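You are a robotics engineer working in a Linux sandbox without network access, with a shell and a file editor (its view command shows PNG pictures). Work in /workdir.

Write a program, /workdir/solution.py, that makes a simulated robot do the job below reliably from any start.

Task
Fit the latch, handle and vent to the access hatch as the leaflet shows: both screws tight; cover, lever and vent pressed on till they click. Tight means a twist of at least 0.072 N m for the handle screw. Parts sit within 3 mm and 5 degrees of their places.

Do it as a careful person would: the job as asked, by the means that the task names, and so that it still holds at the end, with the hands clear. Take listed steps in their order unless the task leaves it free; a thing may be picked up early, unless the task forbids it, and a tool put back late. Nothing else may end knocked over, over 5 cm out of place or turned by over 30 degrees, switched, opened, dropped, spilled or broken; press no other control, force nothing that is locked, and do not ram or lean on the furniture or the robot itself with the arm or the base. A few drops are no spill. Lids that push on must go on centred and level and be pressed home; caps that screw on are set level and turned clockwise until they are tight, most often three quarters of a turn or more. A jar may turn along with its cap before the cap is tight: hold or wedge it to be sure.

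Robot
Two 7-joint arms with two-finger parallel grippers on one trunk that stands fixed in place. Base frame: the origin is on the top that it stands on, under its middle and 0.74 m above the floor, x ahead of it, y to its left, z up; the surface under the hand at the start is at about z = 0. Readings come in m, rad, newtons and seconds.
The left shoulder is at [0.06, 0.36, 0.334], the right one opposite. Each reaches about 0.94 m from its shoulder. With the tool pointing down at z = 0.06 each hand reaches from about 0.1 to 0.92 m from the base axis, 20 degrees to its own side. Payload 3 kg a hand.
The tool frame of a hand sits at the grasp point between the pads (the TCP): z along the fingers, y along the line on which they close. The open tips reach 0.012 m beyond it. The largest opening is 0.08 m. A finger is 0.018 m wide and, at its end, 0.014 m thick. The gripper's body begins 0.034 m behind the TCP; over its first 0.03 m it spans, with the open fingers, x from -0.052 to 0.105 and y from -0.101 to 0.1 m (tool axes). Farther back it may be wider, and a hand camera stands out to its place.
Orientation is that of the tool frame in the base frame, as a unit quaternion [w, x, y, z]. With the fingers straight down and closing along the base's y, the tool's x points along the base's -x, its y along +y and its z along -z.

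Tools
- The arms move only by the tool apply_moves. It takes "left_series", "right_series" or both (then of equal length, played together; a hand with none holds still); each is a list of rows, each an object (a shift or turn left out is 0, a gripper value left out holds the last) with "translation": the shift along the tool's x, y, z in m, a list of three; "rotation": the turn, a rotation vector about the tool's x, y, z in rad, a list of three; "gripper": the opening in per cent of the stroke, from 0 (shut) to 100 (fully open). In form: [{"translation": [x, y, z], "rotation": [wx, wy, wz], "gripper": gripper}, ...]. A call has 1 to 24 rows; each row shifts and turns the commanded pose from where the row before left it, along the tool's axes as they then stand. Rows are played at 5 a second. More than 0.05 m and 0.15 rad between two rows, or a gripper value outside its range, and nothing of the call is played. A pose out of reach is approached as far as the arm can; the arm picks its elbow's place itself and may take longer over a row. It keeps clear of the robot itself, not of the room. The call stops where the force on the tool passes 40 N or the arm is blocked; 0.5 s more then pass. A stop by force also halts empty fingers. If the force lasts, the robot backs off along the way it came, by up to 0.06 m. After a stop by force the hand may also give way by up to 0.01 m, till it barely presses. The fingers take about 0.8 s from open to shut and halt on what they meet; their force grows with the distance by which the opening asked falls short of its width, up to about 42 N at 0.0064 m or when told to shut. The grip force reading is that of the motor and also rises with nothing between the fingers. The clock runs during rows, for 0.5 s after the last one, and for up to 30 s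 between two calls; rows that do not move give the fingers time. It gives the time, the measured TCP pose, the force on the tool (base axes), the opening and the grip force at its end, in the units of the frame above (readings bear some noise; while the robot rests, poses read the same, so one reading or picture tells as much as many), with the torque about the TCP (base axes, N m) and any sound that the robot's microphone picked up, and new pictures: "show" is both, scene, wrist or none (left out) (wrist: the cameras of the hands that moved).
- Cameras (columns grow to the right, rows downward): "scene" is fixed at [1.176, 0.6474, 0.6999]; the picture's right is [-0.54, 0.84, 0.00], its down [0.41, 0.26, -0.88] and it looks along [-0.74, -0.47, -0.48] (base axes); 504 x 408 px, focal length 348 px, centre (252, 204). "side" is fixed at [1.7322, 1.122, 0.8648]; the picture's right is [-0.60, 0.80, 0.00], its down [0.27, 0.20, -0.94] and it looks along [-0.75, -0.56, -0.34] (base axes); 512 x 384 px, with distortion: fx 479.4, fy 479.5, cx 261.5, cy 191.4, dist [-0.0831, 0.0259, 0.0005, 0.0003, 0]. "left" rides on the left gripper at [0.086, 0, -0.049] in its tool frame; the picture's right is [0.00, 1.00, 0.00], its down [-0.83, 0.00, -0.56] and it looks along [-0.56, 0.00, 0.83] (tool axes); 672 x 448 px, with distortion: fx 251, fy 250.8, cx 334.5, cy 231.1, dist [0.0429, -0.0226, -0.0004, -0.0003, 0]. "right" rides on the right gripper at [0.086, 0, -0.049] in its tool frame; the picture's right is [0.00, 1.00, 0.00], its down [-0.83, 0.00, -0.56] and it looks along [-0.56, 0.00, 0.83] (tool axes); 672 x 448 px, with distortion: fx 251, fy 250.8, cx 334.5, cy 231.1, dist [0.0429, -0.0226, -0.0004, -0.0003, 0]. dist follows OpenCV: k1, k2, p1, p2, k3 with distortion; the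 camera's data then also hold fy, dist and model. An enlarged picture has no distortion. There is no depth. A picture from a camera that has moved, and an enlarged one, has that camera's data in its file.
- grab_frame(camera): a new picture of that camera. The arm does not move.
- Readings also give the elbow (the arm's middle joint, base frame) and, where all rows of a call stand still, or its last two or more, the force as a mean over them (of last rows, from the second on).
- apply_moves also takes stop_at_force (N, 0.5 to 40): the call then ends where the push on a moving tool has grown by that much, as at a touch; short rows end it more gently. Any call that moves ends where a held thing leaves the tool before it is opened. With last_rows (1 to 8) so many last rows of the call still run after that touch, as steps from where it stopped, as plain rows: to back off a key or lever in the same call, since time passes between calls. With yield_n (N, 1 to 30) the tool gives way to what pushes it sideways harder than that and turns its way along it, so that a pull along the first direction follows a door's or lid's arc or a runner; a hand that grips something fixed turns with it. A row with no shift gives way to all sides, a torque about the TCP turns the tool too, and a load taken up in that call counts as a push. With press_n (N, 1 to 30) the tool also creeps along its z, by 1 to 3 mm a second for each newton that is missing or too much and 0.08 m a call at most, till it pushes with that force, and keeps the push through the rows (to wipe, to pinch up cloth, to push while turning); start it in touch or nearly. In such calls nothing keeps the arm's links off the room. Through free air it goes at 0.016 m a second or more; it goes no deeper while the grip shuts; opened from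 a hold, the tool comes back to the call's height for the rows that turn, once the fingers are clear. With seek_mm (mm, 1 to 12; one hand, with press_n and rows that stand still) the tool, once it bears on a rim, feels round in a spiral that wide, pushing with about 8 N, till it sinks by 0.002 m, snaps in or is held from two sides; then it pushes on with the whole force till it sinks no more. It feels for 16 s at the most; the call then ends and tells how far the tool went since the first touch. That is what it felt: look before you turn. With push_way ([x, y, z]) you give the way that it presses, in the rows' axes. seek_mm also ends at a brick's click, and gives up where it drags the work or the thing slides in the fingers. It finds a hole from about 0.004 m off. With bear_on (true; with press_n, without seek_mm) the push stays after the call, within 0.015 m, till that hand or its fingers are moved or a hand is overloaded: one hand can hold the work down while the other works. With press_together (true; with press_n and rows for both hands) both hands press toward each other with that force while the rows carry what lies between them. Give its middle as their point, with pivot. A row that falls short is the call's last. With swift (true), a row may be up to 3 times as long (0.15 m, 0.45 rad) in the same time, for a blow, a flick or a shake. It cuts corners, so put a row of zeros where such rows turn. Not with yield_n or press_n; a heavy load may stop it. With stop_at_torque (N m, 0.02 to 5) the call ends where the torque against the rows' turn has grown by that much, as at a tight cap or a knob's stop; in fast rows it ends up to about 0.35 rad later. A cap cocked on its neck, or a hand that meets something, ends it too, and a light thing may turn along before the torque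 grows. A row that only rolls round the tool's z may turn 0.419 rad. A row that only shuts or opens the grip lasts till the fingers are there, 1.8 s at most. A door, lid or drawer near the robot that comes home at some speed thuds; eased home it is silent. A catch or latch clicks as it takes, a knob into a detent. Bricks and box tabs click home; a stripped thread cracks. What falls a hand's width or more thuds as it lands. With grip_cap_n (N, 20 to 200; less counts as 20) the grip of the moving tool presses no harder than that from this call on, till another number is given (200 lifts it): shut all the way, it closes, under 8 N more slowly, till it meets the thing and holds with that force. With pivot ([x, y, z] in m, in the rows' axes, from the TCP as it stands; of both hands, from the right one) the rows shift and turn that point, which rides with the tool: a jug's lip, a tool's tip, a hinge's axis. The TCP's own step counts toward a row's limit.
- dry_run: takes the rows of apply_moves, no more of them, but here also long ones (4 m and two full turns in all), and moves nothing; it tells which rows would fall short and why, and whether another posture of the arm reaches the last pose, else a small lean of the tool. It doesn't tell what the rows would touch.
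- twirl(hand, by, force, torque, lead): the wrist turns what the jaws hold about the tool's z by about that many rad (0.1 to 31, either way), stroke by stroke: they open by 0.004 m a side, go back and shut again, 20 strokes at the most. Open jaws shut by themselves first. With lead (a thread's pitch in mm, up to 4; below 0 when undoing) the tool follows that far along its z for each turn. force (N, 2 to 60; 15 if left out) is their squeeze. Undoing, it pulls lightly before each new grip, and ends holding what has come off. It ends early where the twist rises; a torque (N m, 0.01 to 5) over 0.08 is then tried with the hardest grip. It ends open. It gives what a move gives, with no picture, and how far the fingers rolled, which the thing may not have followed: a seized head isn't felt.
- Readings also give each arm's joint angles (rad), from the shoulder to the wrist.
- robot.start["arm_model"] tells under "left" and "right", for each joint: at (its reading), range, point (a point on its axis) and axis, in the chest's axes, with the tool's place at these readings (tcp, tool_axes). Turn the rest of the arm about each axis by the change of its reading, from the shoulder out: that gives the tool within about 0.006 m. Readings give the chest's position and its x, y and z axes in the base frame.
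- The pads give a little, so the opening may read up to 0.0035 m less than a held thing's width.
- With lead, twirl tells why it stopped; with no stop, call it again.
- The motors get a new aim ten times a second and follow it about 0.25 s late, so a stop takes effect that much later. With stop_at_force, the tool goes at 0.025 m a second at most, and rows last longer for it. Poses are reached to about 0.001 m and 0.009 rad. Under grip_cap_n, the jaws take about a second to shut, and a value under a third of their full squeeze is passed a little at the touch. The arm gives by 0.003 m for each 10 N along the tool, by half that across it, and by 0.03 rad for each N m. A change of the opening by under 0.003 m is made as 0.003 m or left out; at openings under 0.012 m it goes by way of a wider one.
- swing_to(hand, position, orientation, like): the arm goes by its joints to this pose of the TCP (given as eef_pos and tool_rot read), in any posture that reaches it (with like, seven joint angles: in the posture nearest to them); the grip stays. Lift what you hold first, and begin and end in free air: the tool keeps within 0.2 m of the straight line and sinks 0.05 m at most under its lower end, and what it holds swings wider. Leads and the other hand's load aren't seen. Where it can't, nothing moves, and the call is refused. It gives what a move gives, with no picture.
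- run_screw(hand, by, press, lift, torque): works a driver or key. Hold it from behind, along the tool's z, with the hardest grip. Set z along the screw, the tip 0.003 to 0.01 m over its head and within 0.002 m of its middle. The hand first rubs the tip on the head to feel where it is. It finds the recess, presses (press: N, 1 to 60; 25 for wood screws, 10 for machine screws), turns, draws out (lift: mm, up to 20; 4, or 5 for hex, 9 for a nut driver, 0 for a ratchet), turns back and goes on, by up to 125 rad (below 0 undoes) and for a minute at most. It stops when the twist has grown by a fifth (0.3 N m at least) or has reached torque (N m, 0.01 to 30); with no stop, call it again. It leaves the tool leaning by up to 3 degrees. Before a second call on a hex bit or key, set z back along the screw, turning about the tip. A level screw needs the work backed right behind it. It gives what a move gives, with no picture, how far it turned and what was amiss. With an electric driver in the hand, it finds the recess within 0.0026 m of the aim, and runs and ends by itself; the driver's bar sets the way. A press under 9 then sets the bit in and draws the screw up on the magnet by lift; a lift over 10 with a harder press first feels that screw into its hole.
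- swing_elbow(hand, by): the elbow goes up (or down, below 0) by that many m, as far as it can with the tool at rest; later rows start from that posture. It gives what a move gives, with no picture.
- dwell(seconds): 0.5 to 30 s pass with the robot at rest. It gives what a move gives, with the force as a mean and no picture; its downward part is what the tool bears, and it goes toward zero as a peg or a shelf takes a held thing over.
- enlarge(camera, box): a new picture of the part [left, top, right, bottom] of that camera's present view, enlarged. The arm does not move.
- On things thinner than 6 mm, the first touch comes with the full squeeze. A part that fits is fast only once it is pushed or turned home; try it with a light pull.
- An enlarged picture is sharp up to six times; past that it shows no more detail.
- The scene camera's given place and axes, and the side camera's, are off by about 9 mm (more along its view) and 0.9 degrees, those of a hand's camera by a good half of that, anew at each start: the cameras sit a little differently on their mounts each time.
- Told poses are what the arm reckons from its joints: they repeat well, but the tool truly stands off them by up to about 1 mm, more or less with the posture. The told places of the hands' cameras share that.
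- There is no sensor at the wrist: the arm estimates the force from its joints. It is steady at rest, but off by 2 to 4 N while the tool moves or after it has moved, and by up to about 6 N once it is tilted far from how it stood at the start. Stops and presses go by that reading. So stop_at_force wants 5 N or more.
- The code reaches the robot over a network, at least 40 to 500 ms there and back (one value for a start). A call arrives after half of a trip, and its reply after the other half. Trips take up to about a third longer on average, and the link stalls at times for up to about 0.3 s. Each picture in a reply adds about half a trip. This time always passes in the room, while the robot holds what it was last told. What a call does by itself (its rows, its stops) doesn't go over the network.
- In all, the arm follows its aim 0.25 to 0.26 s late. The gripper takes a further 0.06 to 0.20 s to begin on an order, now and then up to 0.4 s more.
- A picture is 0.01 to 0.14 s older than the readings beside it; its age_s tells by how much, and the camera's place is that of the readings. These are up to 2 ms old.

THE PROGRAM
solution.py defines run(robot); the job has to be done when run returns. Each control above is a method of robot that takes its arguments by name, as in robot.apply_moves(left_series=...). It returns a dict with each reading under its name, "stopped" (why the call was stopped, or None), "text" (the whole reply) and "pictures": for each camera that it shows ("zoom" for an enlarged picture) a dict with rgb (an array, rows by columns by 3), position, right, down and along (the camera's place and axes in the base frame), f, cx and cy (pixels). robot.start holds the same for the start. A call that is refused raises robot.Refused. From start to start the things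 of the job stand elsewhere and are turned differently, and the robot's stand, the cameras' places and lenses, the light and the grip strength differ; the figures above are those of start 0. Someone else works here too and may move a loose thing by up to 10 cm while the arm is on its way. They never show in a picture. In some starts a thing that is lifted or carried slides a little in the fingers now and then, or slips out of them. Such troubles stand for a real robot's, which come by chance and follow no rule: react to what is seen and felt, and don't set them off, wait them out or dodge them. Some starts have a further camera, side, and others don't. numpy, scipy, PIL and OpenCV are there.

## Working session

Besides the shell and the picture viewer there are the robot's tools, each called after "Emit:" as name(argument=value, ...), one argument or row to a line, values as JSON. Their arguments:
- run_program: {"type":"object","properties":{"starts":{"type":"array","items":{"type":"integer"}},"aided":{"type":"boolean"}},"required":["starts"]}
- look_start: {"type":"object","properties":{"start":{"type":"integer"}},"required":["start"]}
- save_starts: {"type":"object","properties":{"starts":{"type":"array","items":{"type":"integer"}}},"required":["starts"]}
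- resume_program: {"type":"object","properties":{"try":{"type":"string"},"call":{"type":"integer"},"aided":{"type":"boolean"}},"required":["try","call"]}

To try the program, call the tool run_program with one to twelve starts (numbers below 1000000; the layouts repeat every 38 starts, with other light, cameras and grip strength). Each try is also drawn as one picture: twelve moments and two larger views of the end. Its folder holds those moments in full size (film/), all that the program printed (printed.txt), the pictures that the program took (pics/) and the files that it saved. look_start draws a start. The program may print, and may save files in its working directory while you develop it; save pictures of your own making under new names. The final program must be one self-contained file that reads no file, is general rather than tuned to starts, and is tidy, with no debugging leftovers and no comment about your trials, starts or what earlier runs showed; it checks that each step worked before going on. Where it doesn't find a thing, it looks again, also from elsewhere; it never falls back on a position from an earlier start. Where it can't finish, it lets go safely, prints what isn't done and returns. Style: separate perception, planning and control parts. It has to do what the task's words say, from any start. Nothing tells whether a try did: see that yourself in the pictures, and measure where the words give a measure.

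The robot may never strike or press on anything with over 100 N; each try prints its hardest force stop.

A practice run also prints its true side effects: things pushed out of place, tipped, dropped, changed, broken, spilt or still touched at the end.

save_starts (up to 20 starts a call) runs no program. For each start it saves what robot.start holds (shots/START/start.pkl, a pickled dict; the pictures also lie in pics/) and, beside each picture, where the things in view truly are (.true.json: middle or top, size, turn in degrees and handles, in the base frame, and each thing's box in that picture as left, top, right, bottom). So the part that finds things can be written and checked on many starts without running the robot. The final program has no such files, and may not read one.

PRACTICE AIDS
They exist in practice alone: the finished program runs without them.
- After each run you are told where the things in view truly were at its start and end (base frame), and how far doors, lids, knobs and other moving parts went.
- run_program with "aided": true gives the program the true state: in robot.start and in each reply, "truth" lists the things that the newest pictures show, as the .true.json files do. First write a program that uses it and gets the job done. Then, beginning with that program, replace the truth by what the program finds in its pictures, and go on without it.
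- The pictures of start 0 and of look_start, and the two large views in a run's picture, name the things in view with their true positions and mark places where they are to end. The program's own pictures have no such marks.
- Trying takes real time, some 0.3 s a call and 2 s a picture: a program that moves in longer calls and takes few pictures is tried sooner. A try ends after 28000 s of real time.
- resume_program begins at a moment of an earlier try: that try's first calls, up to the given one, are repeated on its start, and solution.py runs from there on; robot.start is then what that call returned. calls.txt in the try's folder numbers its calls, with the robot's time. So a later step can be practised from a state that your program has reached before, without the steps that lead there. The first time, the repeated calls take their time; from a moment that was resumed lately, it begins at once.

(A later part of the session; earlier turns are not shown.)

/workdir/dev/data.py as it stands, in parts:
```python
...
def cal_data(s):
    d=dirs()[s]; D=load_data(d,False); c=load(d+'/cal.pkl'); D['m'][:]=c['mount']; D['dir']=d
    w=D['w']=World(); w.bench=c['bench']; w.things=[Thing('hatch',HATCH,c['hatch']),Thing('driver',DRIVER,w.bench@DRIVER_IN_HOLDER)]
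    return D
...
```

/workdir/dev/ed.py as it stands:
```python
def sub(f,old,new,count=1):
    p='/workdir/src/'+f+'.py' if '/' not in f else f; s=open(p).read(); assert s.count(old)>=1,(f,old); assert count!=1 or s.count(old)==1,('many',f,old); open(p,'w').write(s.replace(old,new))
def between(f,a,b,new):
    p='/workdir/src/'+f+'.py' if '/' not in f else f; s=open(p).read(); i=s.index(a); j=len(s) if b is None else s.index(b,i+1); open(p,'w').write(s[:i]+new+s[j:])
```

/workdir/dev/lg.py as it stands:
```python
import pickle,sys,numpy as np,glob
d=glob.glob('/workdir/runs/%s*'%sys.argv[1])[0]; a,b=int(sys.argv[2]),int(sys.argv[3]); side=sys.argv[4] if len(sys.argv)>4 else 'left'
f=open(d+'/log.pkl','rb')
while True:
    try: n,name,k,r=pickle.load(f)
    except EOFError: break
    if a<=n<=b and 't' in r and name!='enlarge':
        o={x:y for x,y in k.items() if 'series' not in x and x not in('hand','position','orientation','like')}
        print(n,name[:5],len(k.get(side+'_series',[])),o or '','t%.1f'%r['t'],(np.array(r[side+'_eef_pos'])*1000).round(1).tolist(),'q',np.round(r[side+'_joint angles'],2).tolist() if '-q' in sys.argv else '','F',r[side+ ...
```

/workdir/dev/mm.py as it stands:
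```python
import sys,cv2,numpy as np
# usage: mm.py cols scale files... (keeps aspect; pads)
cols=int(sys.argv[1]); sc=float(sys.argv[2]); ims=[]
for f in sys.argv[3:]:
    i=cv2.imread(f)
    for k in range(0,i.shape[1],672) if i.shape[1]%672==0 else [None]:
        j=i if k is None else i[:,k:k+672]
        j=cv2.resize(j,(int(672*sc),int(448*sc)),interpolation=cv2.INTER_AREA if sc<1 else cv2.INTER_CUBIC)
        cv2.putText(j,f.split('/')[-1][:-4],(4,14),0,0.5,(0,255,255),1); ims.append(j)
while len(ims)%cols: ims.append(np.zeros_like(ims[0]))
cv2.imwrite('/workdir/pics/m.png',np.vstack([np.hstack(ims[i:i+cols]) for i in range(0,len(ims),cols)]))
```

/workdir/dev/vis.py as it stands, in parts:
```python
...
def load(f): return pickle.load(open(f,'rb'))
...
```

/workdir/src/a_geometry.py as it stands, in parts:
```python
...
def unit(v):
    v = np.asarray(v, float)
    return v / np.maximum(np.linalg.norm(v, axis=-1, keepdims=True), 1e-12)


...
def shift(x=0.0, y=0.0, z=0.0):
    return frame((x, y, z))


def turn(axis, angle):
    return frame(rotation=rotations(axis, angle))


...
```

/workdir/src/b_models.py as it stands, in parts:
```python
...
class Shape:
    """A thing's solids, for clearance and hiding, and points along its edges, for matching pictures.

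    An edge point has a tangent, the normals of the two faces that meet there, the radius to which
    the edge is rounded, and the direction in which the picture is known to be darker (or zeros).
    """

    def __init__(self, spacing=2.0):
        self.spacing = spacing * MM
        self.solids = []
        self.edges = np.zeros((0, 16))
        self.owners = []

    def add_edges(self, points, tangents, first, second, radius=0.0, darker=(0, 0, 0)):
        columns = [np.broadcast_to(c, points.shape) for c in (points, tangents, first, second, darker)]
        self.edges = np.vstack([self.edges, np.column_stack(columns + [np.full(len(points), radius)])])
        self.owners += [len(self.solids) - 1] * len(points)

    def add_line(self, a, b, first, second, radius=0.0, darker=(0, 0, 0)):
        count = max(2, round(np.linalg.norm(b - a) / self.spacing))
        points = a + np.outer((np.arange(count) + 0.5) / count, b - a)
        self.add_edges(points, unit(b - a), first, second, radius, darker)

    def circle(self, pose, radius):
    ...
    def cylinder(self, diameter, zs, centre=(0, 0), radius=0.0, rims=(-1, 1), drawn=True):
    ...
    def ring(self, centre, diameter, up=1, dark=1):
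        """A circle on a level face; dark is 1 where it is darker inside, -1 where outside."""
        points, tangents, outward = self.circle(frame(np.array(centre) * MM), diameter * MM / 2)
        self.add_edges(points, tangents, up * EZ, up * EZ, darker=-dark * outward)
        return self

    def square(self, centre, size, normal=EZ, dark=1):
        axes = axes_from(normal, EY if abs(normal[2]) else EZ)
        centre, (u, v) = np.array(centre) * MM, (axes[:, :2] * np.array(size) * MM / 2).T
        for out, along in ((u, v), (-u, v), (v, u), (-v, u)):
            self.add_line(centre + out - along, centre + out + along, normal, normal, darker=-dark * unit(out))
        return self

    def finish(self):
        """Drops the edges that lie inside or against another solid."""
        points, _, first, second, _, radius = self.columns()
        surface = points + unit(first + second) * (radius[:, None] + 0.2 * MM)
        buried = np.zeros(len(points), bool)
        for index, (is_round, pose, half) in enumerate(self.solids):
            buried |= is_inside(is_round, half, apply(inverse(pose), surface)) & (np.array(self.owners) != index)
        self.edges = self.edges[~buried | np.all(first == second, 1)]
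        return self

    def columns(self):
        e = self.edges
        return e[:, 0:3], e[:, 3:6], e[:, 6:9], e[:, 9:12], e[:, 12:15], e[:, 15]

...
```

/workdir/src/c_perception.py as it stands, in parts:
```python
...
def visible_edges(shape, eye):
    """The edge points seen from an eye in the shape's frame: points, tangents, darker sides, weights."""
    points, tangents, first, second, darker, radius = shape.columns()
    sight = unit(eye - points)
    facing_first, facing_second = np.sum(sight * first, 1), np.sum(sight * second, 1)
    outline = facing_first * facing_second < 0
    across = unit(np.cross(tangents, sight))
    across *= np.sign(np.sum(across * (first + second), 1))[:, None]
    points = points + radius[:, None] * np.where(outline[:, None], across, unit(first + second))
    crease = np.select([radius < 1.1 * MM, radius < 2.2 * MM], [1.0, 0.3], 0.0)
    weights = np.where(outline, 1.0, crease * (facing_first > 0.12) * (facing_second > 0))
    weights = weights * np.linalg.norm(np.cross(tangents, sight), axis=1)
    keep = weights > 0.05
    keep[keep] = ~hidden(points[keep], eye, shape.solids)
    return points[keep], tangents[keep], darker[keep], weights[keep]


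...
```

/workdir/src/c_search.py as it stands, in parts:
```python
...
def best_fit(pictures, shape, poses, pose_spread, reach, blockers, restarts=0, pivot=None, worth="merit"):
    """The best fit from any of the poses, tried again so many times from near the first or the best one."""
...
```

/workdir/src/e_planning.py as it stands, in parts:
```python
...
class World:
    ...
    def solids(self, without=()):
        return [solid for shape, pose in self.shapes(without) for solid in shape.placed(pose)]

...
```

```bash
cd /workdir; cut -c1-200 runs/027_start85/log.txt | sed -n '/STEP 11/,$p' | head -90; ls runs/027_start85/my | sed -n '100,125p' | tr '\n' ' '
```

```text
STEP 11 fit the lever real 989
  #348 t742 100 confirm lever s0.63 sh1.00 d [0.9 -0.3 2.3][4.2 1.2 0.5]
  #348 t742 TAKE lever lean 23 open 26  tcp [39.8 0.0 41.1]
  #351 t752 101 glance lever s0.61 sh1.00 d [0.2 0.1 0.0][-0.0 -0.0 -0.2]
  #356 t763 102 measure_load lever s0.62 sh0.63 d [0.4 -0.1 0.4][0.2 0.0 0.3]
  #356 t763 103 measure_load lever s0.63 sh0.66 d [1.2 -0.5 0.9][1.4 2.6 0.2]
  #356 t763 gap 17.7
  #358 t766 104 measure_load lever s0.60 sh0.63 d [0.0 -0.1 -0.1][0.1 -0.1 0.2]
  #358 t766 105 measure_load lever s0.61 sh0.63 d [0.1 -0.1 -0.3][0.4 -0.3 0.0]
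  #359 t766 106 refit_hatch cover s0.85 sh0.60 d [0.1 -0.8 -0.0][-0.0 -0.0 -0.1]
  #361 t770 107 measure_load lever s0.62 sh0.63 d [0.0 0.1 -0.1][-0.3 -0.1 -0.2]
  #361 t770 108 measure_load lever s0.63 sh0.63 d [0.0 0.1 -0.0][-0.3 -0.1 -0.2]
  #362 t770 109 refit_hatch cover s0.84 sh0.68 d [-0.4 0.3 -0.0][0.0 -0.0 -0.1]
  #364 t775 LETGO lever lean 22 F [-2.5 -0.9 0.2] at [-61.8 38.4 75.0][-0.0 -0.3 -89.9]
  #375 t794 110 refit_hatch cover s0.81 sh0.76 d [0.4 0.4 -0.0][0.0 -0.0 0.1]
  #375 t794 111 inspect lever s0.32 sh1.00 d [-0.1 -2.3 -1.4][2.7 -1.0 2.4]
Trouble while trying to fit the lever: the lever is not at its seat.
  #377 t798 112 locate_hatch hatch s0.96 sh0.65 d [-0.1 0.2 0.0][0.0 0.0 -0.1]
  #381 t804 113 refit_hatch cover s0.83 sh0.73 d [-0.1 -0.2 -0.0][0.0 0.0 0.1]
  #381 t804 114 inspect lever s0.25 sh1.00 d [0.0 -2.4 -1.4][2.7 2.0 -0.9]
  #385 t810 115 confirm lever s0.58 sh1.00 d [-0.2 -3.1 -1.7][8.3 -0.1 0.5]
  #385 t810 TAKE lever lean 1 open 28  tcp [-0.4 0.0 21.0]
  #388 t816 116 glance lever s0.67 sh1.00 d [0.1 -0.1 0.2][-0.0 -0.0 -0.1]
  #393 t826 117 measure_load lever s0.94 sh0.31 d [1.0 -0.0 -1.2][0.7 -2.1 -0.4]
  #393 t826 gap 19.9
  #395 t828 118 measure_load lever s0.88 sh0.31 d [0.0 -0.0 -0.1][-0.1 -0.1 -0.3]
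  #396 t828 119 refit_hatch cover s0.86 sh0.97 d [-0.1 -0.2 -0.0][0.0 -0.0 -0.1]
  #398 t830 120 measure_load lever s0.92 sh0.32 d [0.2 0.0 -0.4][0.1 0.8 -0.2]
  #399 t830 121 refit_hatch cover s0.86 sh0.90 d [-0.0 -0.1 -0.0][0.0 -0.0 0.0]
  #401 t835 LETGO lever lean 6 F [-0.4 0.4 0.1] at [-62.0 38.8 75.4][0.2 0.0 -89.9]
  #412 t856 122 refit_hatch cover s0.72 sh0.80 d [-0.1 -0.4 -0.0][0.0 0.0 0.0]
  #412 t856 123 inspect lever s0.30 sh0.96 d [-0.1 -3.6 -2.9][1.8 -0.5 -0.1]
Trouble while trying to fit the lever: the lever is not at its seat.
  #414 t858 124 locate_hatch hatch s0.73 sh0.65 d [-0.7 -4.1 -0.0][-0.0 -0.0 -0.0]
  #438 t900 125 review lever s0.26 sh0.95 d [-0.3 -2.9 0.0][-0.2 -0.1 0.4]
  #438 t900 126 review vent s0.91 sh1.00 d [0.2 0.1 0.1][-0.1 -0.0 0.4]
  #442 t915 127 confirm lever s0.47 sh0.96 d [-3.3 -2.0 -4.2][10.6 -3.5 2.5]
  #454 t938 128 confirm lever s0.48 sh1.00 d [-1.0 -0.1 -0.5][0.6 3.4 0.4]
  #458 t945 129 confirm lever s0.45 sh1.00 d [0.4 -1.4 1.7][0.1 -0.1 -0.1]
  #462 t953 130 confirm lever s0.58 sh1.00 d [-1.6 0.2 1.3][2.3 8.2 0.1]
  #464 t959 131 locate_hatch hatch s0.67 sh0.66 d [-0.0 -4.0 -0.0][-0.0 -0.0 -0.1]
  #492 t1018 132 confirm lever s0.47 sh1.00 d [0.6 0.1 1.2][-1.1 -4.2 -0.7]
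  #496 t1025 133 confirm lever s0.60 sh1.00 d [-0.2 -0.3 0.9][0.1 -0.1 -0.2]
  #500 t1033 134 confirm lever s0.55 sh0.99 d [-1.6 -0.1 5.0][9.4 2.3 -0.1]
  #500 t1033 TAKE lever lean 1 open 28  tcp [-0.4 0.0 21.0]
  #503 t1046 135 glance lever s0.66 sh0.99 d [0.1 -0.1 -0.1][-0.0 -0.0 -0.2]
  #508 t1056 136 measure_load lever s0.93 sh0.31 d [0.5 -0.0 -2.0][1.0 -2.6 -0.6]
  #508 t1056 gap 19.9
  #510 t1058 137 measure_load lever s0.90 sh0.31 d [0.2 0.1 -0.2][-0.1 -0.3 -0.6]
  #511 t1058 138 refit_hatch cover s0.32 sh0.98 d [1.7 -0.3 -0.0][0.0 0.0 0.5]
Trouble while trying to fit the lever: the rose cover is not where it was.
  #513 t1062 139 locate_hatch hatch s0.49 sh0.68 d [0.4 -3.1 -0.0][-0.0 -0.0 0.2]
  #526 t1084 140 locate_hatch hatch s0.69 sh0.94 d [0.1 -0.3 0.0][0.0 -0.0 0.0]
  #529 t1090 141 measure_load lever s0.92 sh0.31 d [-0.0 0.1 0.1][-0.2 0.3 -0.6]
  #530 t1090 142 refit_hatch cover s0.30 sh0.98 d [1.3 -3.7 -0.0][-0.0 0.0 0.4]
Trouble while trying to fit the lever: the rose cover is not where it was.
  #532 t1094 143 locate_hatch hatch s0.84 sh0.74 d [0.1 -0.1 0.0][0.0 -0.0 -0.1]
  #535 t1108 REPLY row 5 (left hand): touch as was asked; the commanded pose no  z 74.9 F [-0.9 -0.2 0.8]
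  #537 t1111 REPLY row 3 (left hand): touch as was asked; the commanded pose no  z 74.5 F [0.4 -0.3 -0.3]
  #537 t1111 LETGO lever lean 6 F [0.4 -0.3 -0.3] at [8.4 25.8 55.7][9.4 8.0 -104.6]
  #543 t1120 144 confirm lever s0.62 sh1.00 d [-1.0 -0.2 -0.9][4.3 -2.3 -2.7]
  #543 t1120 TAKE lever lean 1 open 28  tcp [-0.8 0.0 20.9]
  #546 t1127 145 glance lever s0.74 sh1.00 d [0.2 -0.4 -0.1][-0.0 0.0 -0.3]
  #551 t1138 146 measure_load lever s0.85 sh0.39 d [1.0 0.0 -1.4][-0.5 -2.8 -0.5]
  #551 t1138 gap 19.9
  #553 t1140 147 measure_load lever s0.85 sh0.39 d [0.2 0.1 -0.2][-0.0 -0.0 -0.6]
  #554 t1140 148 refit_hatch cover s0.28 sh0.98 d [0.8 -3.4 -0.0][0.0 0.0 -0.1]
Trouble while trying to fit the lever: the rose cover is not where it was.
  #556 t1143 149 locate_hatch hatch s0.86 sh0.73 d [-0.1 0.1 -0.0][-0.0 -0.0 0.0]
  #558 t1146 150 measure_load lever s0.85 sh0.39 d [0.1 -0.0 -0.1][0.0 0.3 -0.2]
  #559 t1146 151 refit_hatch cover s0.27 sh0.98 d [0.7 -3.4 0.0][0.0 0.0 -0.1]
Trouble while trying to fit the lever: the rose cover is not where it was.
GAVE UP fit the lever
  #560 t1151 REPLY row 13 (left hand): touch as was asked; the commanded pose n  z 91.1 F [-2.2 -1.1 3.5]
  #562 t1154 REPLY row 3 (left hand): touch as was asked; the commanded pose no  z 91.2 F [-1.6 -0.4 0.2]
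  #562 t1154 LETGO lever lean 12 F [-1.6 -0.4 0.2] at [-61.9 37.1 71.4][0.2 0.1 -90.0]
END real 1420 calls 564 t 1157.7
100_confirm_lever.jpg 101_glance_lever.jpg 102_measure_load_lever.jpg 103_measure_load_lever.jpg 104_measure_load_lever.jpg 105_measure_load_lever.jpg 106_refit_hatch_cover.jpg 107_measure_load_lever.jpg 108_measure_load_lever.jpg 109_refit_hatch_cover.jpg 110_refit_hatch_cover.jpg 111_inspect_lever.jpg 112_locate_hatch_hatch.jpg 113_refit_hatch_cover.jpg 114_inspect_lever.jpg 115_confirm_lever.jpg 116_glance_lever.jpg 117_measure_load_lever.jpg 118_measure_load_lever.jpg 119_refit_hatch_cover.jpg 120_measure_load_lever.jpg 121_refit_hatch_cover.jpg 122_refit_hatch_cover.jpg 123_inspect_lever.jpg 124_locate_hatch_hatch.jpg 125_review_lever.jpg 
```

```bash
cd /workdir; python3 dev/mm.py 3 0.85 runs/027_start85/my/{100,104,111,116,118,124,127,131}_*; python3 dev/lg.py 027_start85 333 340;  python3 dev/lg.py 027_start85 363 371
```

```text
333 apply 14 {'stop_at_force': 8} t713.0 [500.9, 125.0, 69.9] q  F [-1.5, -0.9, 0.4] gap 58.5 
334 apply 1  t714.3 [500.9, 125.1, 69.8] q  F [-1.1, -0.9, 0.4] gap 64.4 
335 apply 4  t715.9 [501.0, 125.2, 98.8] q  F [-0.4, -1.8, 0.8] gap 64.4 
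336 apply 1  t718.1 [501.0, 125.1, 99.2] q  F [-1.0, -1.6, 0.4] gap 29.6 
337 swing 0  t719.4 [500.9, 125.5, 121.9] q  F [-2.3, -2.8, 0.4] gap 29.6 
338 apply 2  t720.7 [501.0, 125.3, 97.2] q  F [-2.6, -1.2, 1.8] gap 29.6 
339 apply 18 {'stop_at_force': 30} t725.2 [500.7, 124.9, 81.1] q  F [-12.6, 5.4, 27.4] gap 29.6 
340 apply 3  t726.7 [500.6, 125.5, 110.7] q  F [-1.9, 0.2, -0.2] gap 29.6 
363 apply 1  t772.5 [497.3, 84.2, 136.6] q  F [-0.5, -0.6, -0.6] gap 17.7 
364 apply 7 {'stop_at_force': 8} t774.7 [497.1, 84.9, 116.4] q  F [-2.5, -0.9, 0.2] gap 17.7 
365 apply 1  t776.1 [497.2, 84.7, 116.6] q  F [-2.5, -0.6, 1.3] gap 23.8 
366 apply 6  t778.2 [496.7, 83.9, 157.3] q  F [-1.2, -1.7, 0.8] gap 23.8 
367 apply 1  t779.7 [496.7, 83.9, 157.1] q  F [-1.2, -1.9, 0.6] gap 0.0 
368 swing 0  t781.5 [500.8, 125.0, 167.4] q  F [-1.9, -1.2, 1.2] gap 0.0 
369 apply 2  t782.8 [500.7, 124.4, 142.0] q  F [-0.7, -0.1, 2.3] gap 0.0 
370 apply 19 {'stop_at_force': 30} t787.4 [501.7, 125.2, 126.1] q  F [-6.4, 4.8, 28.1] gap 0.0 
371 apply 3  t789.0 [499.5, 123.5, 156.0] q  F [-2.4, -0.2, 0.2] gap 0.0 
```

View /workdir/pics/m.png

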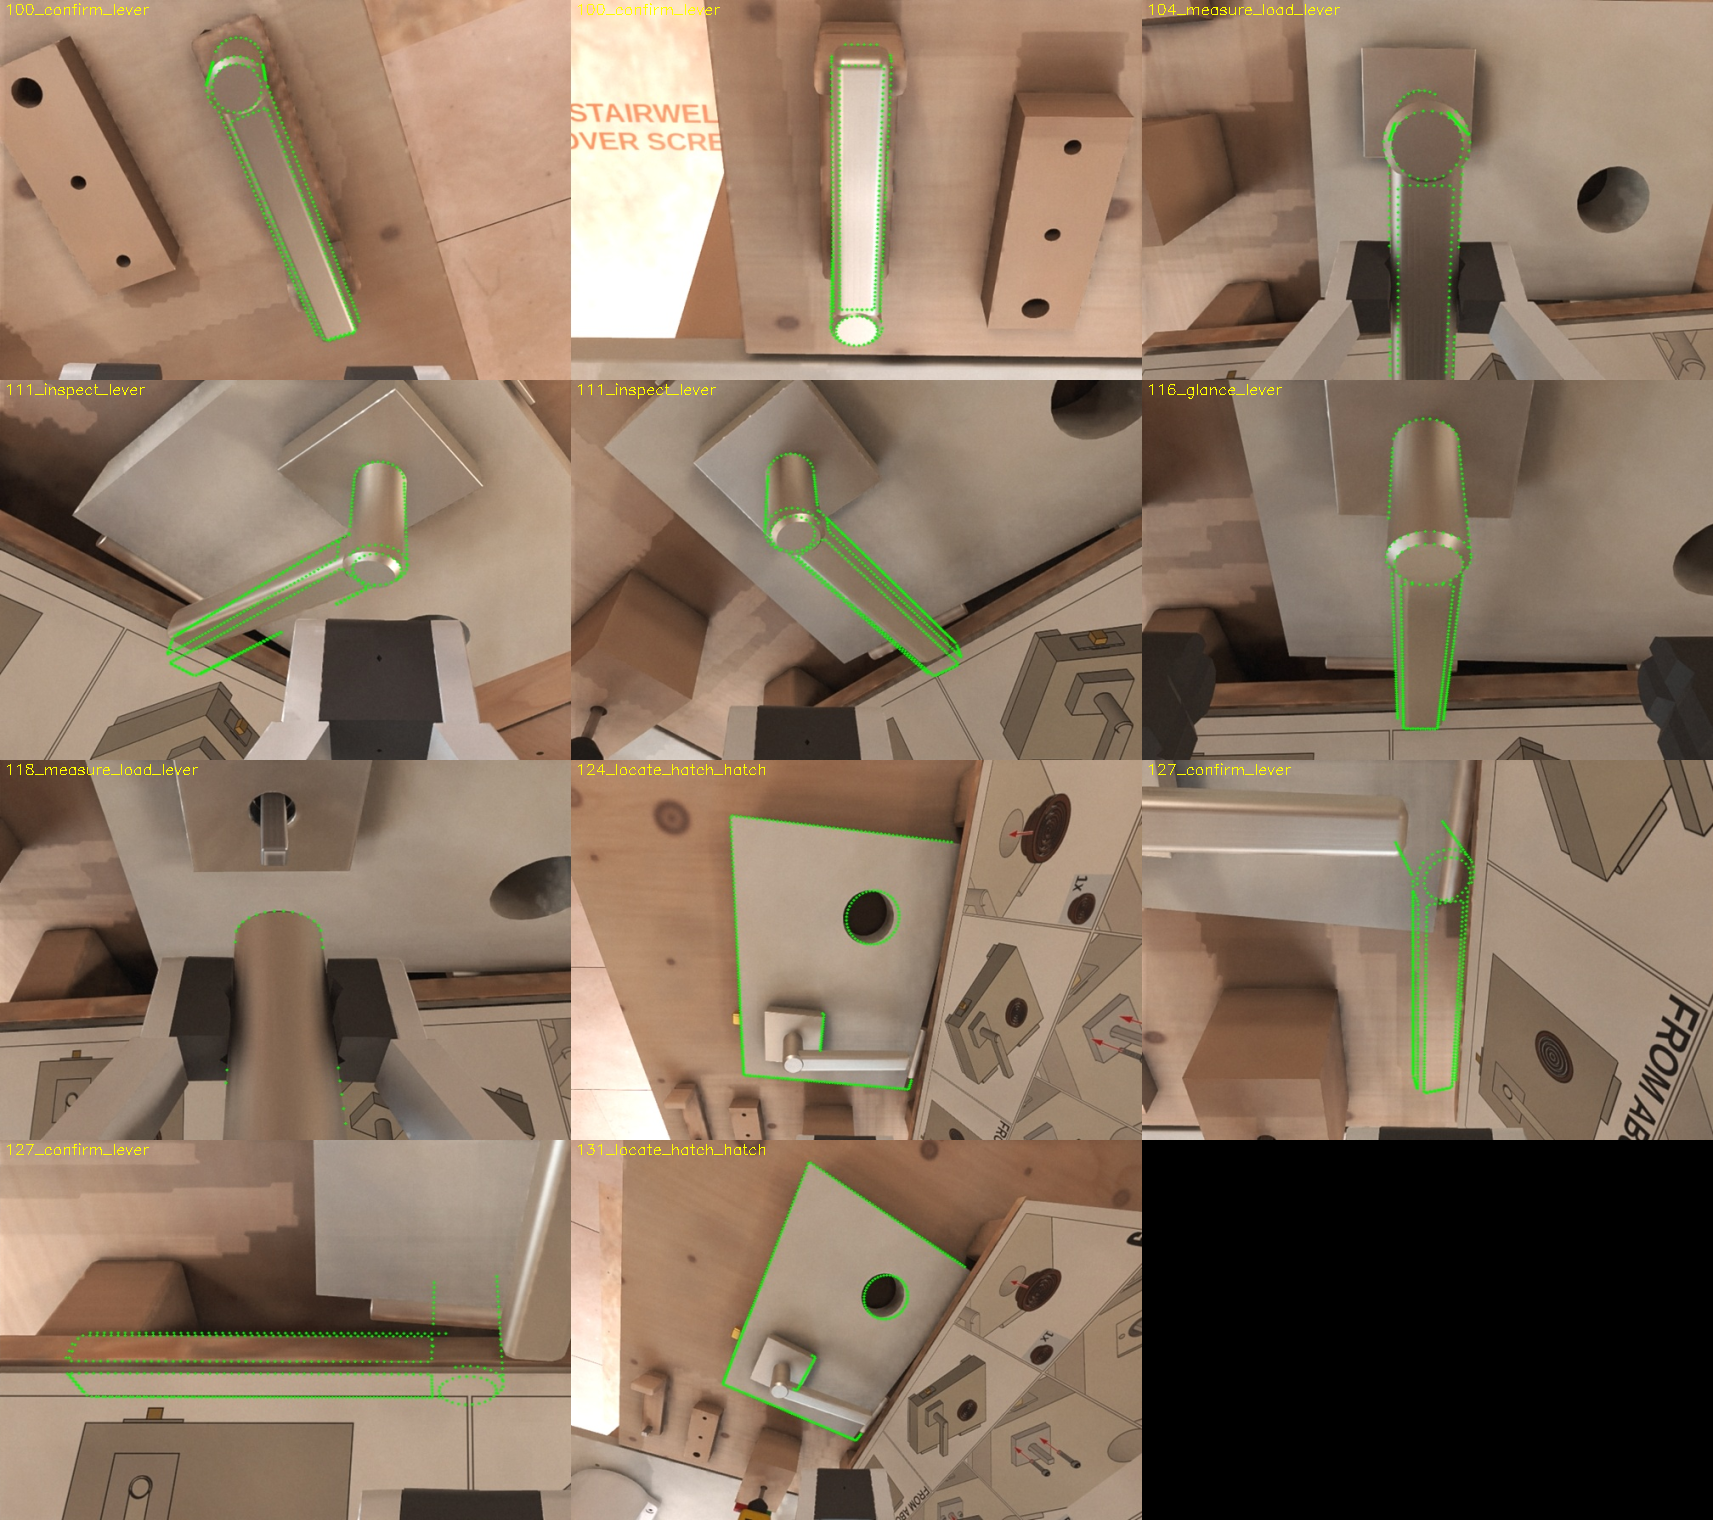

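```bash
cd /workdir; python3 - <<'E'
import cv2,numpy as np,glob
d='runs/027_start85/'
a=cv2.imread(glob.glob(d+'my/100_*')[0]); b=cv2.imread(glob.glob(d+'my/115_*')[0])
cv2.imwrite('pics/m.png',np.vstack([cv2.resize(x,None,fx=1.45,fy=1.45,interpolation=cv2.INTER_CUBIC) for x in(a,b)]))
E
grep -h "lever s" runs/02[4-7]*/log.txt | grep -v measure | awk '{print $4,$6}' | sort | uniq -c | sort -k2,2 -k3,3 | head -60 | tr '\n' ';'; ls dev
```

```text
      1 confirm s0.45;      2 confirm s0.47;      1 confirm s0.48;      1 confirm s0.55;      2 confirm s0.58;      1 confirm s0.60;      1 confirm s0.62;      1 confirm s0.63;      1 glance s0.61;      1 glance s0.66;      1 glance s0.67;      1 glance s0.74;      1 inspect s0.25;      1 inspect s0.30;      1 inspect s0.32;      1 review s0.26;      1 review s0.57;      1 review s0.59;      2 review s0.63;      2 review s0.69;__pycache__
base.py
collect.py
data.py
dims.py
e1.py
ed.py
exp.py
exp_a.py
h.py
lay.py
lg.py
lib.py
mm.py
o1
o2
rect.py
rig.py
t1.py
t10.py
t11.py
t12.py
t13.py
t14.py
t15.py
t16.py
t17.py
t18.py
t19.py
t2.py
t20.py
t21.py
t22.py
t23.py
t24.py
t25.py
t26.py
t27.py
t28.py
t29.py
t3.py
t30.py
t31.py
t32.py
t33.py
t34.py
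t35.py
t36.py
t37.py
t38.py
t4.py
t5.py
t6.py
t7.py
t8.py
t9.py
vis.py
x.py
```

View /workdir/pics/m.png

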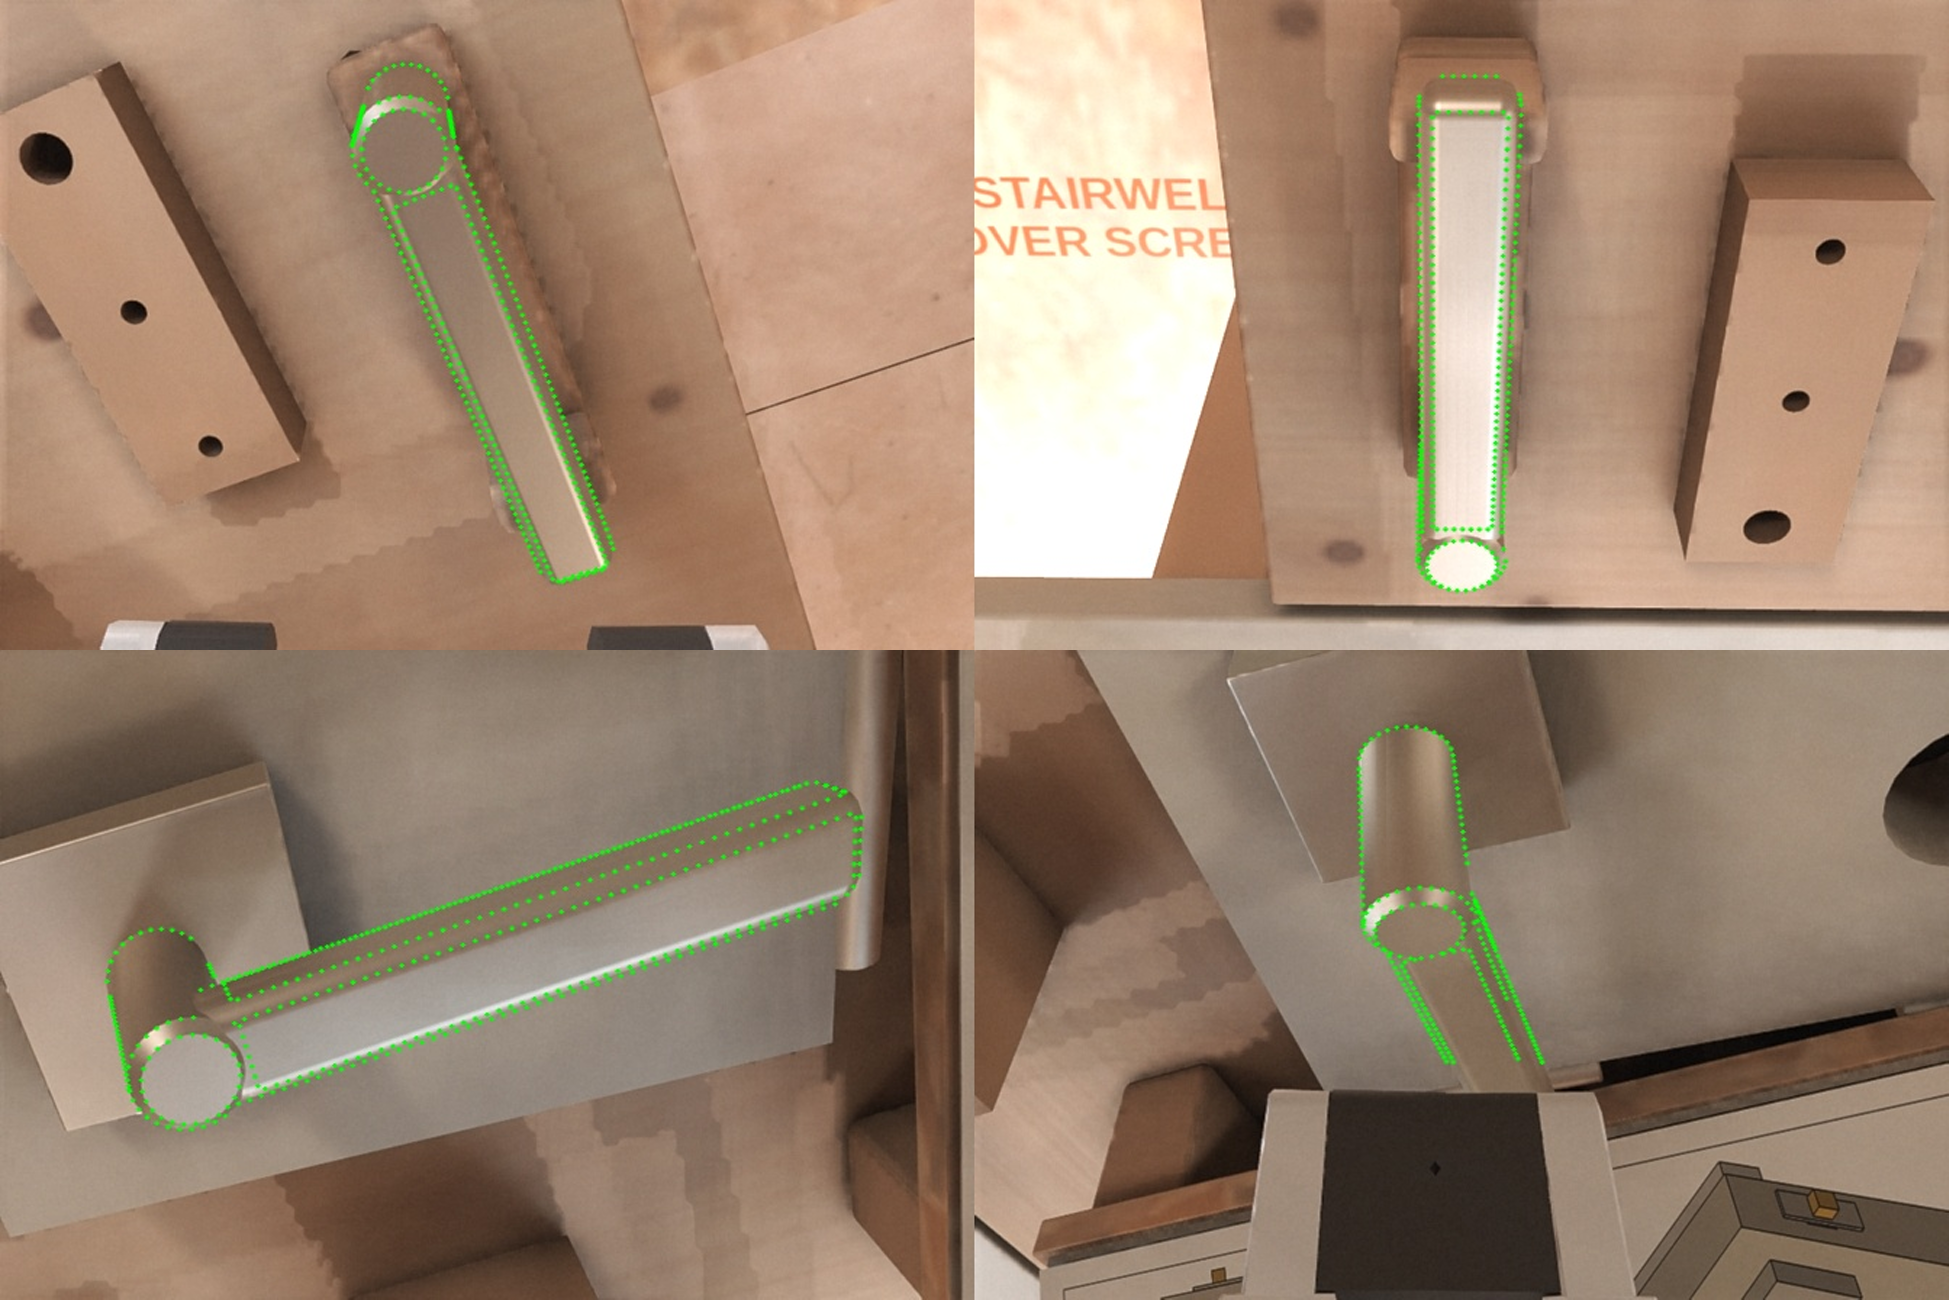

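```bash
cd /workdir/dev; ls -t t*.py | head -16 | tr '\n' ' '; grep -l "list_parts\|search_part" t*.py | tr '\n' ' '; echo; cat data.py; cat $(ls -t $(grep -l "list_parts\|search_part" t*.py) | head -1); ls ../runs | sed 's/_start.*//' | uniq -c | tr '\n' ';'; df -h /workdir | tail -1; cat t25.py
```

```text
t38.py t37.py t36.py t35.py t34.py t33.py t32.py t31.py t30.py t29.py t28.py t25.py t27.py t26.py t24.py t21.py t19.py 
from lay import *
def dirs():
    out={}
    for f in sorted(glob.glob('/workdir/runs/*/data.pkl')):
        d=os.path.dirname(f); out[int(d.split('start')[1])%38]=d
    return out
KEYS='hatch driver latch spindle cassette plate screw0 screw1 cover lever vent'.split()
def load_data(d,mount=True):
    D=load(d+'/data.pkl'); z=sorted(glob.glob(d+'/pics/*_zoom.json')); D['m']=m=D['mount'].copy() if mount else np.eye(4)
    rd=lambda f:dict(json.load(open(f)),rgb=cv2.imread(f[:-4]+'png')[...,::-1])
    P=D['P']=collections.defaultdict(list)
    for (tag,n,side,tool,op),f in zip([p for p in D['pics'] if p[0]!='wide'],z):
        p=Picture(rd(f),m); p.tool=tool; p.in_the_way=hand_shape(op).placed(tool)[:9]; P[tag].append(p)
    for side in('left','right'):
        f=sorted(glob.glob(d+f'/pics/*_{side}.json'))[-1]; P['wide'].append(Picture(rd(f)))
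    D['by']={t['name']:t for t in D['truth']}
    return D
def cal_data(s):
    d=dirs()[s]; D=load_data(d,False); c=load(d+'/cal.pkl'); D['m'][:]=c['mount']; D['dir']=d
    w=D['w']=World(); w.bench=c['bench']; w.things=[Thing('hatch',HATCH,c['hatch']),Thing('driver',DRIVER,w.bench@DRIVER_IN_HOLDER)]
    return D
def set_hand(h,P):
    q=h.space().best_posture(h.joints,P)[0]; x,y,z,ww=Rotation.from_matrix(P[:3,:3]).as_quat(); k=h.side
    h.read({k+'_tool_rot':[ww,x,y,z],k+'_eef_pos':P[:3,3],k+'_joint angles':q,k+'_finger_gap':.08,k+'_wrist_force':[0,0,0]})
def full_world(s,side=None):
    d=dirs()[s]; c=load(d+'/cal.pkl'); F=load(d+'/found.pkl')
    class R: start=load(f'/workdir/shots/{s}/start.pkl')
    w=World(); H={k:Hand(R,k,w) for k in('left','right')}; w.bench=c['bench']
    T=dict(zip(KEYS,w.things)); T['hatch'].pose=c['hatch']; T['driver'].pose=w.bench@DRIVER_IN_HOLDER; T['spindle'].pose=w.bench@SPINDLE_IN_HOLDER
    for n,p in F.items(): T[n].pose=p
    main=side or('left' if abs(yaw_of(w.bench))<.3 else 'right'); o=H['right' if main=='left' else 'left']
    set_hand(o,plan_rest(o)); return w,H[main],T
from data import *
PATCH=np.array([[-.2,-.11],[.59,.31]])
for s in [int(a) for a in sys.argv[1:]] or range(38):
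    D=cal_data(s); w=D['w']; P=D['P']; t0=time.time(); out=[]; w.things.append(Thing('spindle',SPINDLE,w.bench@SPINDLE_IN_HOLDER)); res={}
    for n,kind in(('vent',VENT),('cover',COVER),('plate',PLATE),('latch',LATCH),('cassette',CASSETTE),('lever',LEVER),('screw0',SCREW),('screw1',SCREW)):
        S=Solids(w.solids()); lv=[(0,lambda pl:True if kind is LEVER else S.distances(pl[::1,::1]+(0,0,.004)).min(-1)>.003)]
        fs=search_part(kind,P['tile'],w.bench,PATCH,w.shapes(),lv,False); f=fs[0]
        if kind is LEVER:
            f=best_fit(P['tile'],kind.shape,[f.pose],PROPPED_SPREAD,5*MM,w.solids(),4); e0=np.linalg.norm(apply(f.pose,kind.middle)-D['by'][NAMES[n]]['centre'])*1000
            g=best_fit(P['tile']+P['lever'][:2],kind.shape,[f.pose],PROPPED_SPREAD*.6,4*MM,w.solids(),6); out.append('lev %.2f e%.1f ->'%(f.merit,e0)); f=g
        tr=[t for t in D['truth'] if t['name']==NAMES.get(n,'handle screw')]; e=min(np.linalg.norm(apply(f.pose,kind.middle)-t['centre']) for t in tr)*1000
        if kind in(LEVER,SCREW) or e>2.5: out.append(f'{n[:3]} {f.merit:.2f}/{fs[1].merit if len(fs)>1 else 0:.2f} e{e:.1f}')
        w.things.append(Thing(n,kind,f.pose)); res[n]=f.pose
    print(s,' '.join(out),'%.0f'%(time.time()-t0)); pickle.dump(res,open(D['dir']+'/found.pkl','wb'))
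      1 003;      1 004;      1 005;      1 006;      1 007;      1 008;      1 009;      1 010;      1 011;      1 012;      1 013;      1 014;      1 015;      1 016;      1 017;      1 018;      1 019;      2 020;     12 021;     12 022;     12 023;      1 024;      1 025;      4 026;      4 027;      1 028;/dev/vda        252G  4.0G   78G   5% /
from data import *
# kinematic rehearsal of the whole job
def bx(w,p): return (apply(inverse(w.bench),p)*1000).round()[:2].astype(int).tolist()
lean=lambda r:'%.0f'%(np.arccos(min(1,-r.tool[2,2]))/DEG)
class Sim:
    def __init__(s,n): s.w,s.L,s.T=full_world(n); s.log=[]; s.w.is_surveyed=True
    def fix(s):
        for p in s.w.parts[4:6]: p.pose=resting_like(s.w,SCREW,p.pose)[0]
    def take(s,part,r):
        s.L.load=(part.kind,r.held); s.L.opening=part.kind and grasps_of(part.kind).widths[r.grasp]-.001; part.pose=None
    def leave(s,part,r): part.pose=r.tool@r.held; s.L.load=None; s.L.opening=.08
    def park(s,part,keep_out,depth):
        places=list(parking_places(s.w,part,keep_out)); r=plan_fetch(s.L,part,lambda:places)
        if not r: s.log.append(f'[no park {part.name} {len(places)}]'); return False
        s.take(part,r); r=plan_putting(s.L,part,places)[0]; s.leave(part,r); s.log.append(f'park {part.name} {bx(s.w,part.middle)}'); return True
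    def move_hatch(s,wishes):
        for path,way,keep in itertools.islice(plan_hatch_move(s.L,wishes),6):
            if all(s.park(p,keep,1) for p in way):
                d=inverse(s.w.bench)@path[-1]; d0=inverse(s.w.bench)@path[0]; s.log.append(f'HATCH {((d-d0)[:2,3]*1000).round()} {wrap(yaw_of(d)-yaw_of(d0))/DEG:.0f}'); s.w.move_hatch(path[-1]); return True
        s.log.append('[no hatch move]'); return False
    def make_way(s,part,seat):
        w=s.w; s.log.append('way:'+part.name); loose=[p for p in w.loose() if p is not part]
        if not best_transfer(seat): accesses,things=[seat_accesses(s.L,part,loose)[0][1]],loose
        else: accesses,things=sources(s.L,part,[w.hatch,*w.riders(),*loose]),[w.hatch,*loose]
        sw=[swept_by(r,part.kind) for r in some_reaches(accesses)]; bl=[blockers_of(x,things) for x in sw]
        for x,b in sorted(zip(sw,bl),key=lambda o:len(o[1])+2*(w.hatch in o[1]))[:3]:
            if w.hatch in b and len(b)==1: return s.move_hatch([x for x,b in zip(sw,bl) if b==[w.hatch]])
            if b and all(s.park(p,x,1) for p in b if p is not w.hatch): return True
        s.log.append(f'[no way {len(sw)}]'); return False
    def run(s):
        w,L=s.w,s.L
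        for part in w.parts:
            for attempt in range(7):
                if not leaves_seats_free(w,w.hatch.pose[None]).all() and not s.move_hatch([]): return False
                seat=Choice(seat_accesses(L,part)); places=functools.cache(lambda:rank_stopovers(L,part,seat)); r=best_transfer(seat) and plan_fetch(L,part,places,seat)
                if not r:
                    if not s.make_way(part,seat): s.log.append('FAIL '+part.name); return False
                    continue
                s.take(part,r); r2=plan_delivery(L,part); r2=r2 and (0,r2)
                if r2 and difference(r2[1].tool@r2[1].held,seated_like(w,part,r2[1].tool@r2[1].held))[1]>.7:
                    s.leave(part,r2[1]); s.log.append(f'<{lean(r)}/{lean(r2[1])}>'); continue
                if r2:
                    s.leave(part,r2[1]); part.pose=w.hatch.pose@part.seat.home; part.fitted=True
                    if part.kind in(SCREW,LEVER) or int(lean(r))>20: s.log.append(f'{part.name[:3]}:{lean(r)}/{lean(r2[1])}')
                    if part.kind is SCREW: part.pose=release_pose(w,part)
                    if part.name=='second screw':
                        for p in w.parts[4:6]: p.pose=w.hatch.pose@p.seat.home
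                    break
                r2=plan_putting(L,part,places())
                if not r2: s.log.append('FAIL stop '+part.name); return False
                s.leave(part,r2[0]); s.log.append(f'({part.name[:3]}:{lean(r)}/{lean(r2[0])})')
            else: s.log.append('FAIL loop '+part.name); return False
for n in [int(a) for a in sys.argv[1:]]:
    t0=time.time(); S=Sim(n); S.fix(); S.run(); print(n,*S.log,'%.0fs'%(time.time()-t0),flush=True)
```

```bash
cd /workdir/dev; cat > e1.py <<'E'
from ed import *
sub('b_models','''    An edge point has a tangent, the normals of the two faces that meet there, the radius to which
    the edge is rounded, and the direction in which the picture is known to be darker (or zeros).''',
'''    An edge point has a tangent, the normals of the two faces that meet there, the direction in which
    the picture is known to be darker (or zeros), the radius to which the edge is rounded, and a weight.''')
sub('b_models','np.zeros((0, 16))','np.zeros((0, 17))')
sub('b_models','def add_edges(self, points, tangents, first, second, radius=0.0, darker=(0, 0, 0)):','def add_edges(self, points, tangents, first, second, radius=0.0, darker=(0, 0, 0), weight=1.0):')
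sub('b_models','[np.full(len(points), radius)]','[np.tile((radius, weight), (len(points), 1))]')
sub('b_models','def add_line(self, a, b, first, second, radius=0.0, darker=(0, 0, 0)):','def add_line(self, a, b, first, second, radius=0.0, darker=(0, 0, 0), weight=1.0):')
sub('b_models','first, second, radius, darker)\n','first, second, radius, darker, weight)\n')
sub('b_models','normal=EZ, dark=1):','normal=EZ, dark=1, weight=1.0):')
sub('b_models','normal, normal, darker=-dark * unit(out))','normal, normal, 0.0, -dark * unit(out), weight)')
sub('b_models','points, _, first, second, _, radius = self.columns()','points, _, first, second, _, radius, _ = self.columns()')
sub('b_models','e[:, 12:15], e[:, 15]','e[:, 12:15], e[:, 15], e[:, 16]')
sub('c_perception','darker, radius = shape.columns()','darker, radius, weights = shape.columns()')
sub('c_perception','    weights = np.where(outline, 1.0, crease','    weights = weights * np.where(outline, 1.0, crease')
E
python3 e1.py; grep -n "columns()" *.py ../src/*.py | grep -v "^e1"; cat > t39.py <<'E'
from data import *
def lev(wt=1,ws=1,r=3.2,hw=9,z0=30.2,z1=43.3,fw=13.2):
    shape = Shape(2).cylinder(20, (1.2, 42.8)).cylinder(16, (0, 44.8), drawn=False)
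    shape.ring((0, 0, 44.8), 16, dark=0).ring((0, 0, 0), 18, -1, 0).square((0, 0, 0), (8.8, 8.8), -EZ)
    shape.box((0, 111.6), (-hw, hw), (z0,z1), r); zm=(z0+z1)/2; h=(z1-z0)/2
    for side in (1, -1):
        shape.square((59.6, 0, zm + h * side), (99.2, fw), side * EZ, 0,wt)
        shape.square((59.6, hw * side, zm), (99.2, fw-2*hw+2*h), side * EY, 0,ws)
    return shape.finish()
V={'cur':lev(),'w.3':lev(.3,.3),'w0':lev(.01,.01),'r4':lev(.3,.3,4),'r2.5':lev(.3,.3,2.5),'fw12':lev(.3,.3,fw=12),'fw14.2':lev(.3,.3,fw=14.2),'hw8.7':lev(.3,.3,hw=8.7,fw=12.6),'hw9.3':lev(.3,.3,hw=9.3,fw=13.2)}
R=collections.defaultdict(list); F=collections.defaultdict(list)
for s in [int(a) for a in sys.argv[1:]]:
    D=cal_data(s); w=D['w']; P=D['P']; fo=load(D['dir']+'/found.pkl')
    for k,sh in V.items():
        R[k].append(best_fit(P['lever'][:2],sh,[fo['lever']],PROPPED_SPREAD*.3,2*MM,w.solids(),2).score)
        if k in('cur','w.3','w0'):
            for p in (fo['lever']@turn(EZ,np.pi)@shift(-.1),fo['lever']@shift(0.03,0.012),fo['lever']@shift(0,0,.036)@turn(EX,np.pi/2)@shift(0,0,-.036)):
                F[k].append(best_fit(P['lever'][:2],sh,[p],PROPPED_SPREAD*.6,4*MM,w.solids(),4).score)
for k in V: print(k,np.percentile(R[k],[0,10,50,90]).round(2),np.mean(R[k]).round(3),np.percentile(np.reshape(F[k],(-1,3)),[50,100],axis=0).round(2).tolist() if F[k] else '')
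E
export OMP_NUM_THREADS=1; (python3 t39.py $(seq 0 2 37) > o1 & python3 t39.py $(seq 1 2 37) > o2; wait); cat o1 o2
```

```text
../src/b_models.py:74:        points, _, first, second, _, radius, _ = self.columns()
../src/c_perception.py:95:    points, tangents, first, second, darker, radius, weights = shape.columns()
cur [0.58 0.61 0.65 0.69] 0.65 [[0.5, 0.32, 0.45], [0.56, 0.45, 0.56]]
w.3 [0.61 0.64 0.7  0.74] 0.695 [[0.5, 0.35, 0.44], [0.59, 0.48, 0.57]]
w0 [0.65 0.68 0.76 0.82] 0.758 [[0.53, 0.39, 0.46], [0.67, 0.54, 0.61]]
r4 [0.59 0.63 0.69 0.72] 0.683 
r2.5 [0.6  0.63 0.67 0.71] 0.666 
fw12 [0.6  0.61 0.69 0.73] 0.68 
fw14.2 [0.62 0.63 0.68 0.74] 0.689 
hw8.7 [0.61 0.65 0.7  0.73] 0.693 
hw9.3 [0.59 0.63 0.68 0.72] 0.672 Traceback (most recent call last):
  File "/workdir/dev/t39.py", line 15, in <module>
    R[k].append(best_fit(P['lever'][:2],sh,[fo['lever']],PROPPED_SPREAD*.3,2*MM,w.solids(),2).score)
                ~~~~~~~~^^^^^^^^^^^^^^^^^^^^^^^^^^^^^^^^^^^^^^^^^^^^^^^^^^^^^^^^^^^^^^^^^^^^^
  File "/workdir/src/c_search.py", line 247, in best_fit
    best = max((fit_from(pose, reach) for pose in poses), key=worth)
  File "/workdir/src/c_search.py", line 247, in <genexpr>
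    best = max((fit_from(pose, reach) for pose in poses), key=worth)
                ~~~~~~~~^^^^^^^^^^^^^
  File "/workdir/src/c_search.py", line 244, in fit_from
    return Fit(showing or pictures, shape, pose, pose_spread, reach, blockers, pivot, start=start)
  File "/workdir/src/c_perception.py", line 207, in __init__
    found, self.count = counts.sum(0)
    ^^^^^^^^^^^^^^^^^
TypeError: cannot unpack non-iterable numpy.float64 object
```

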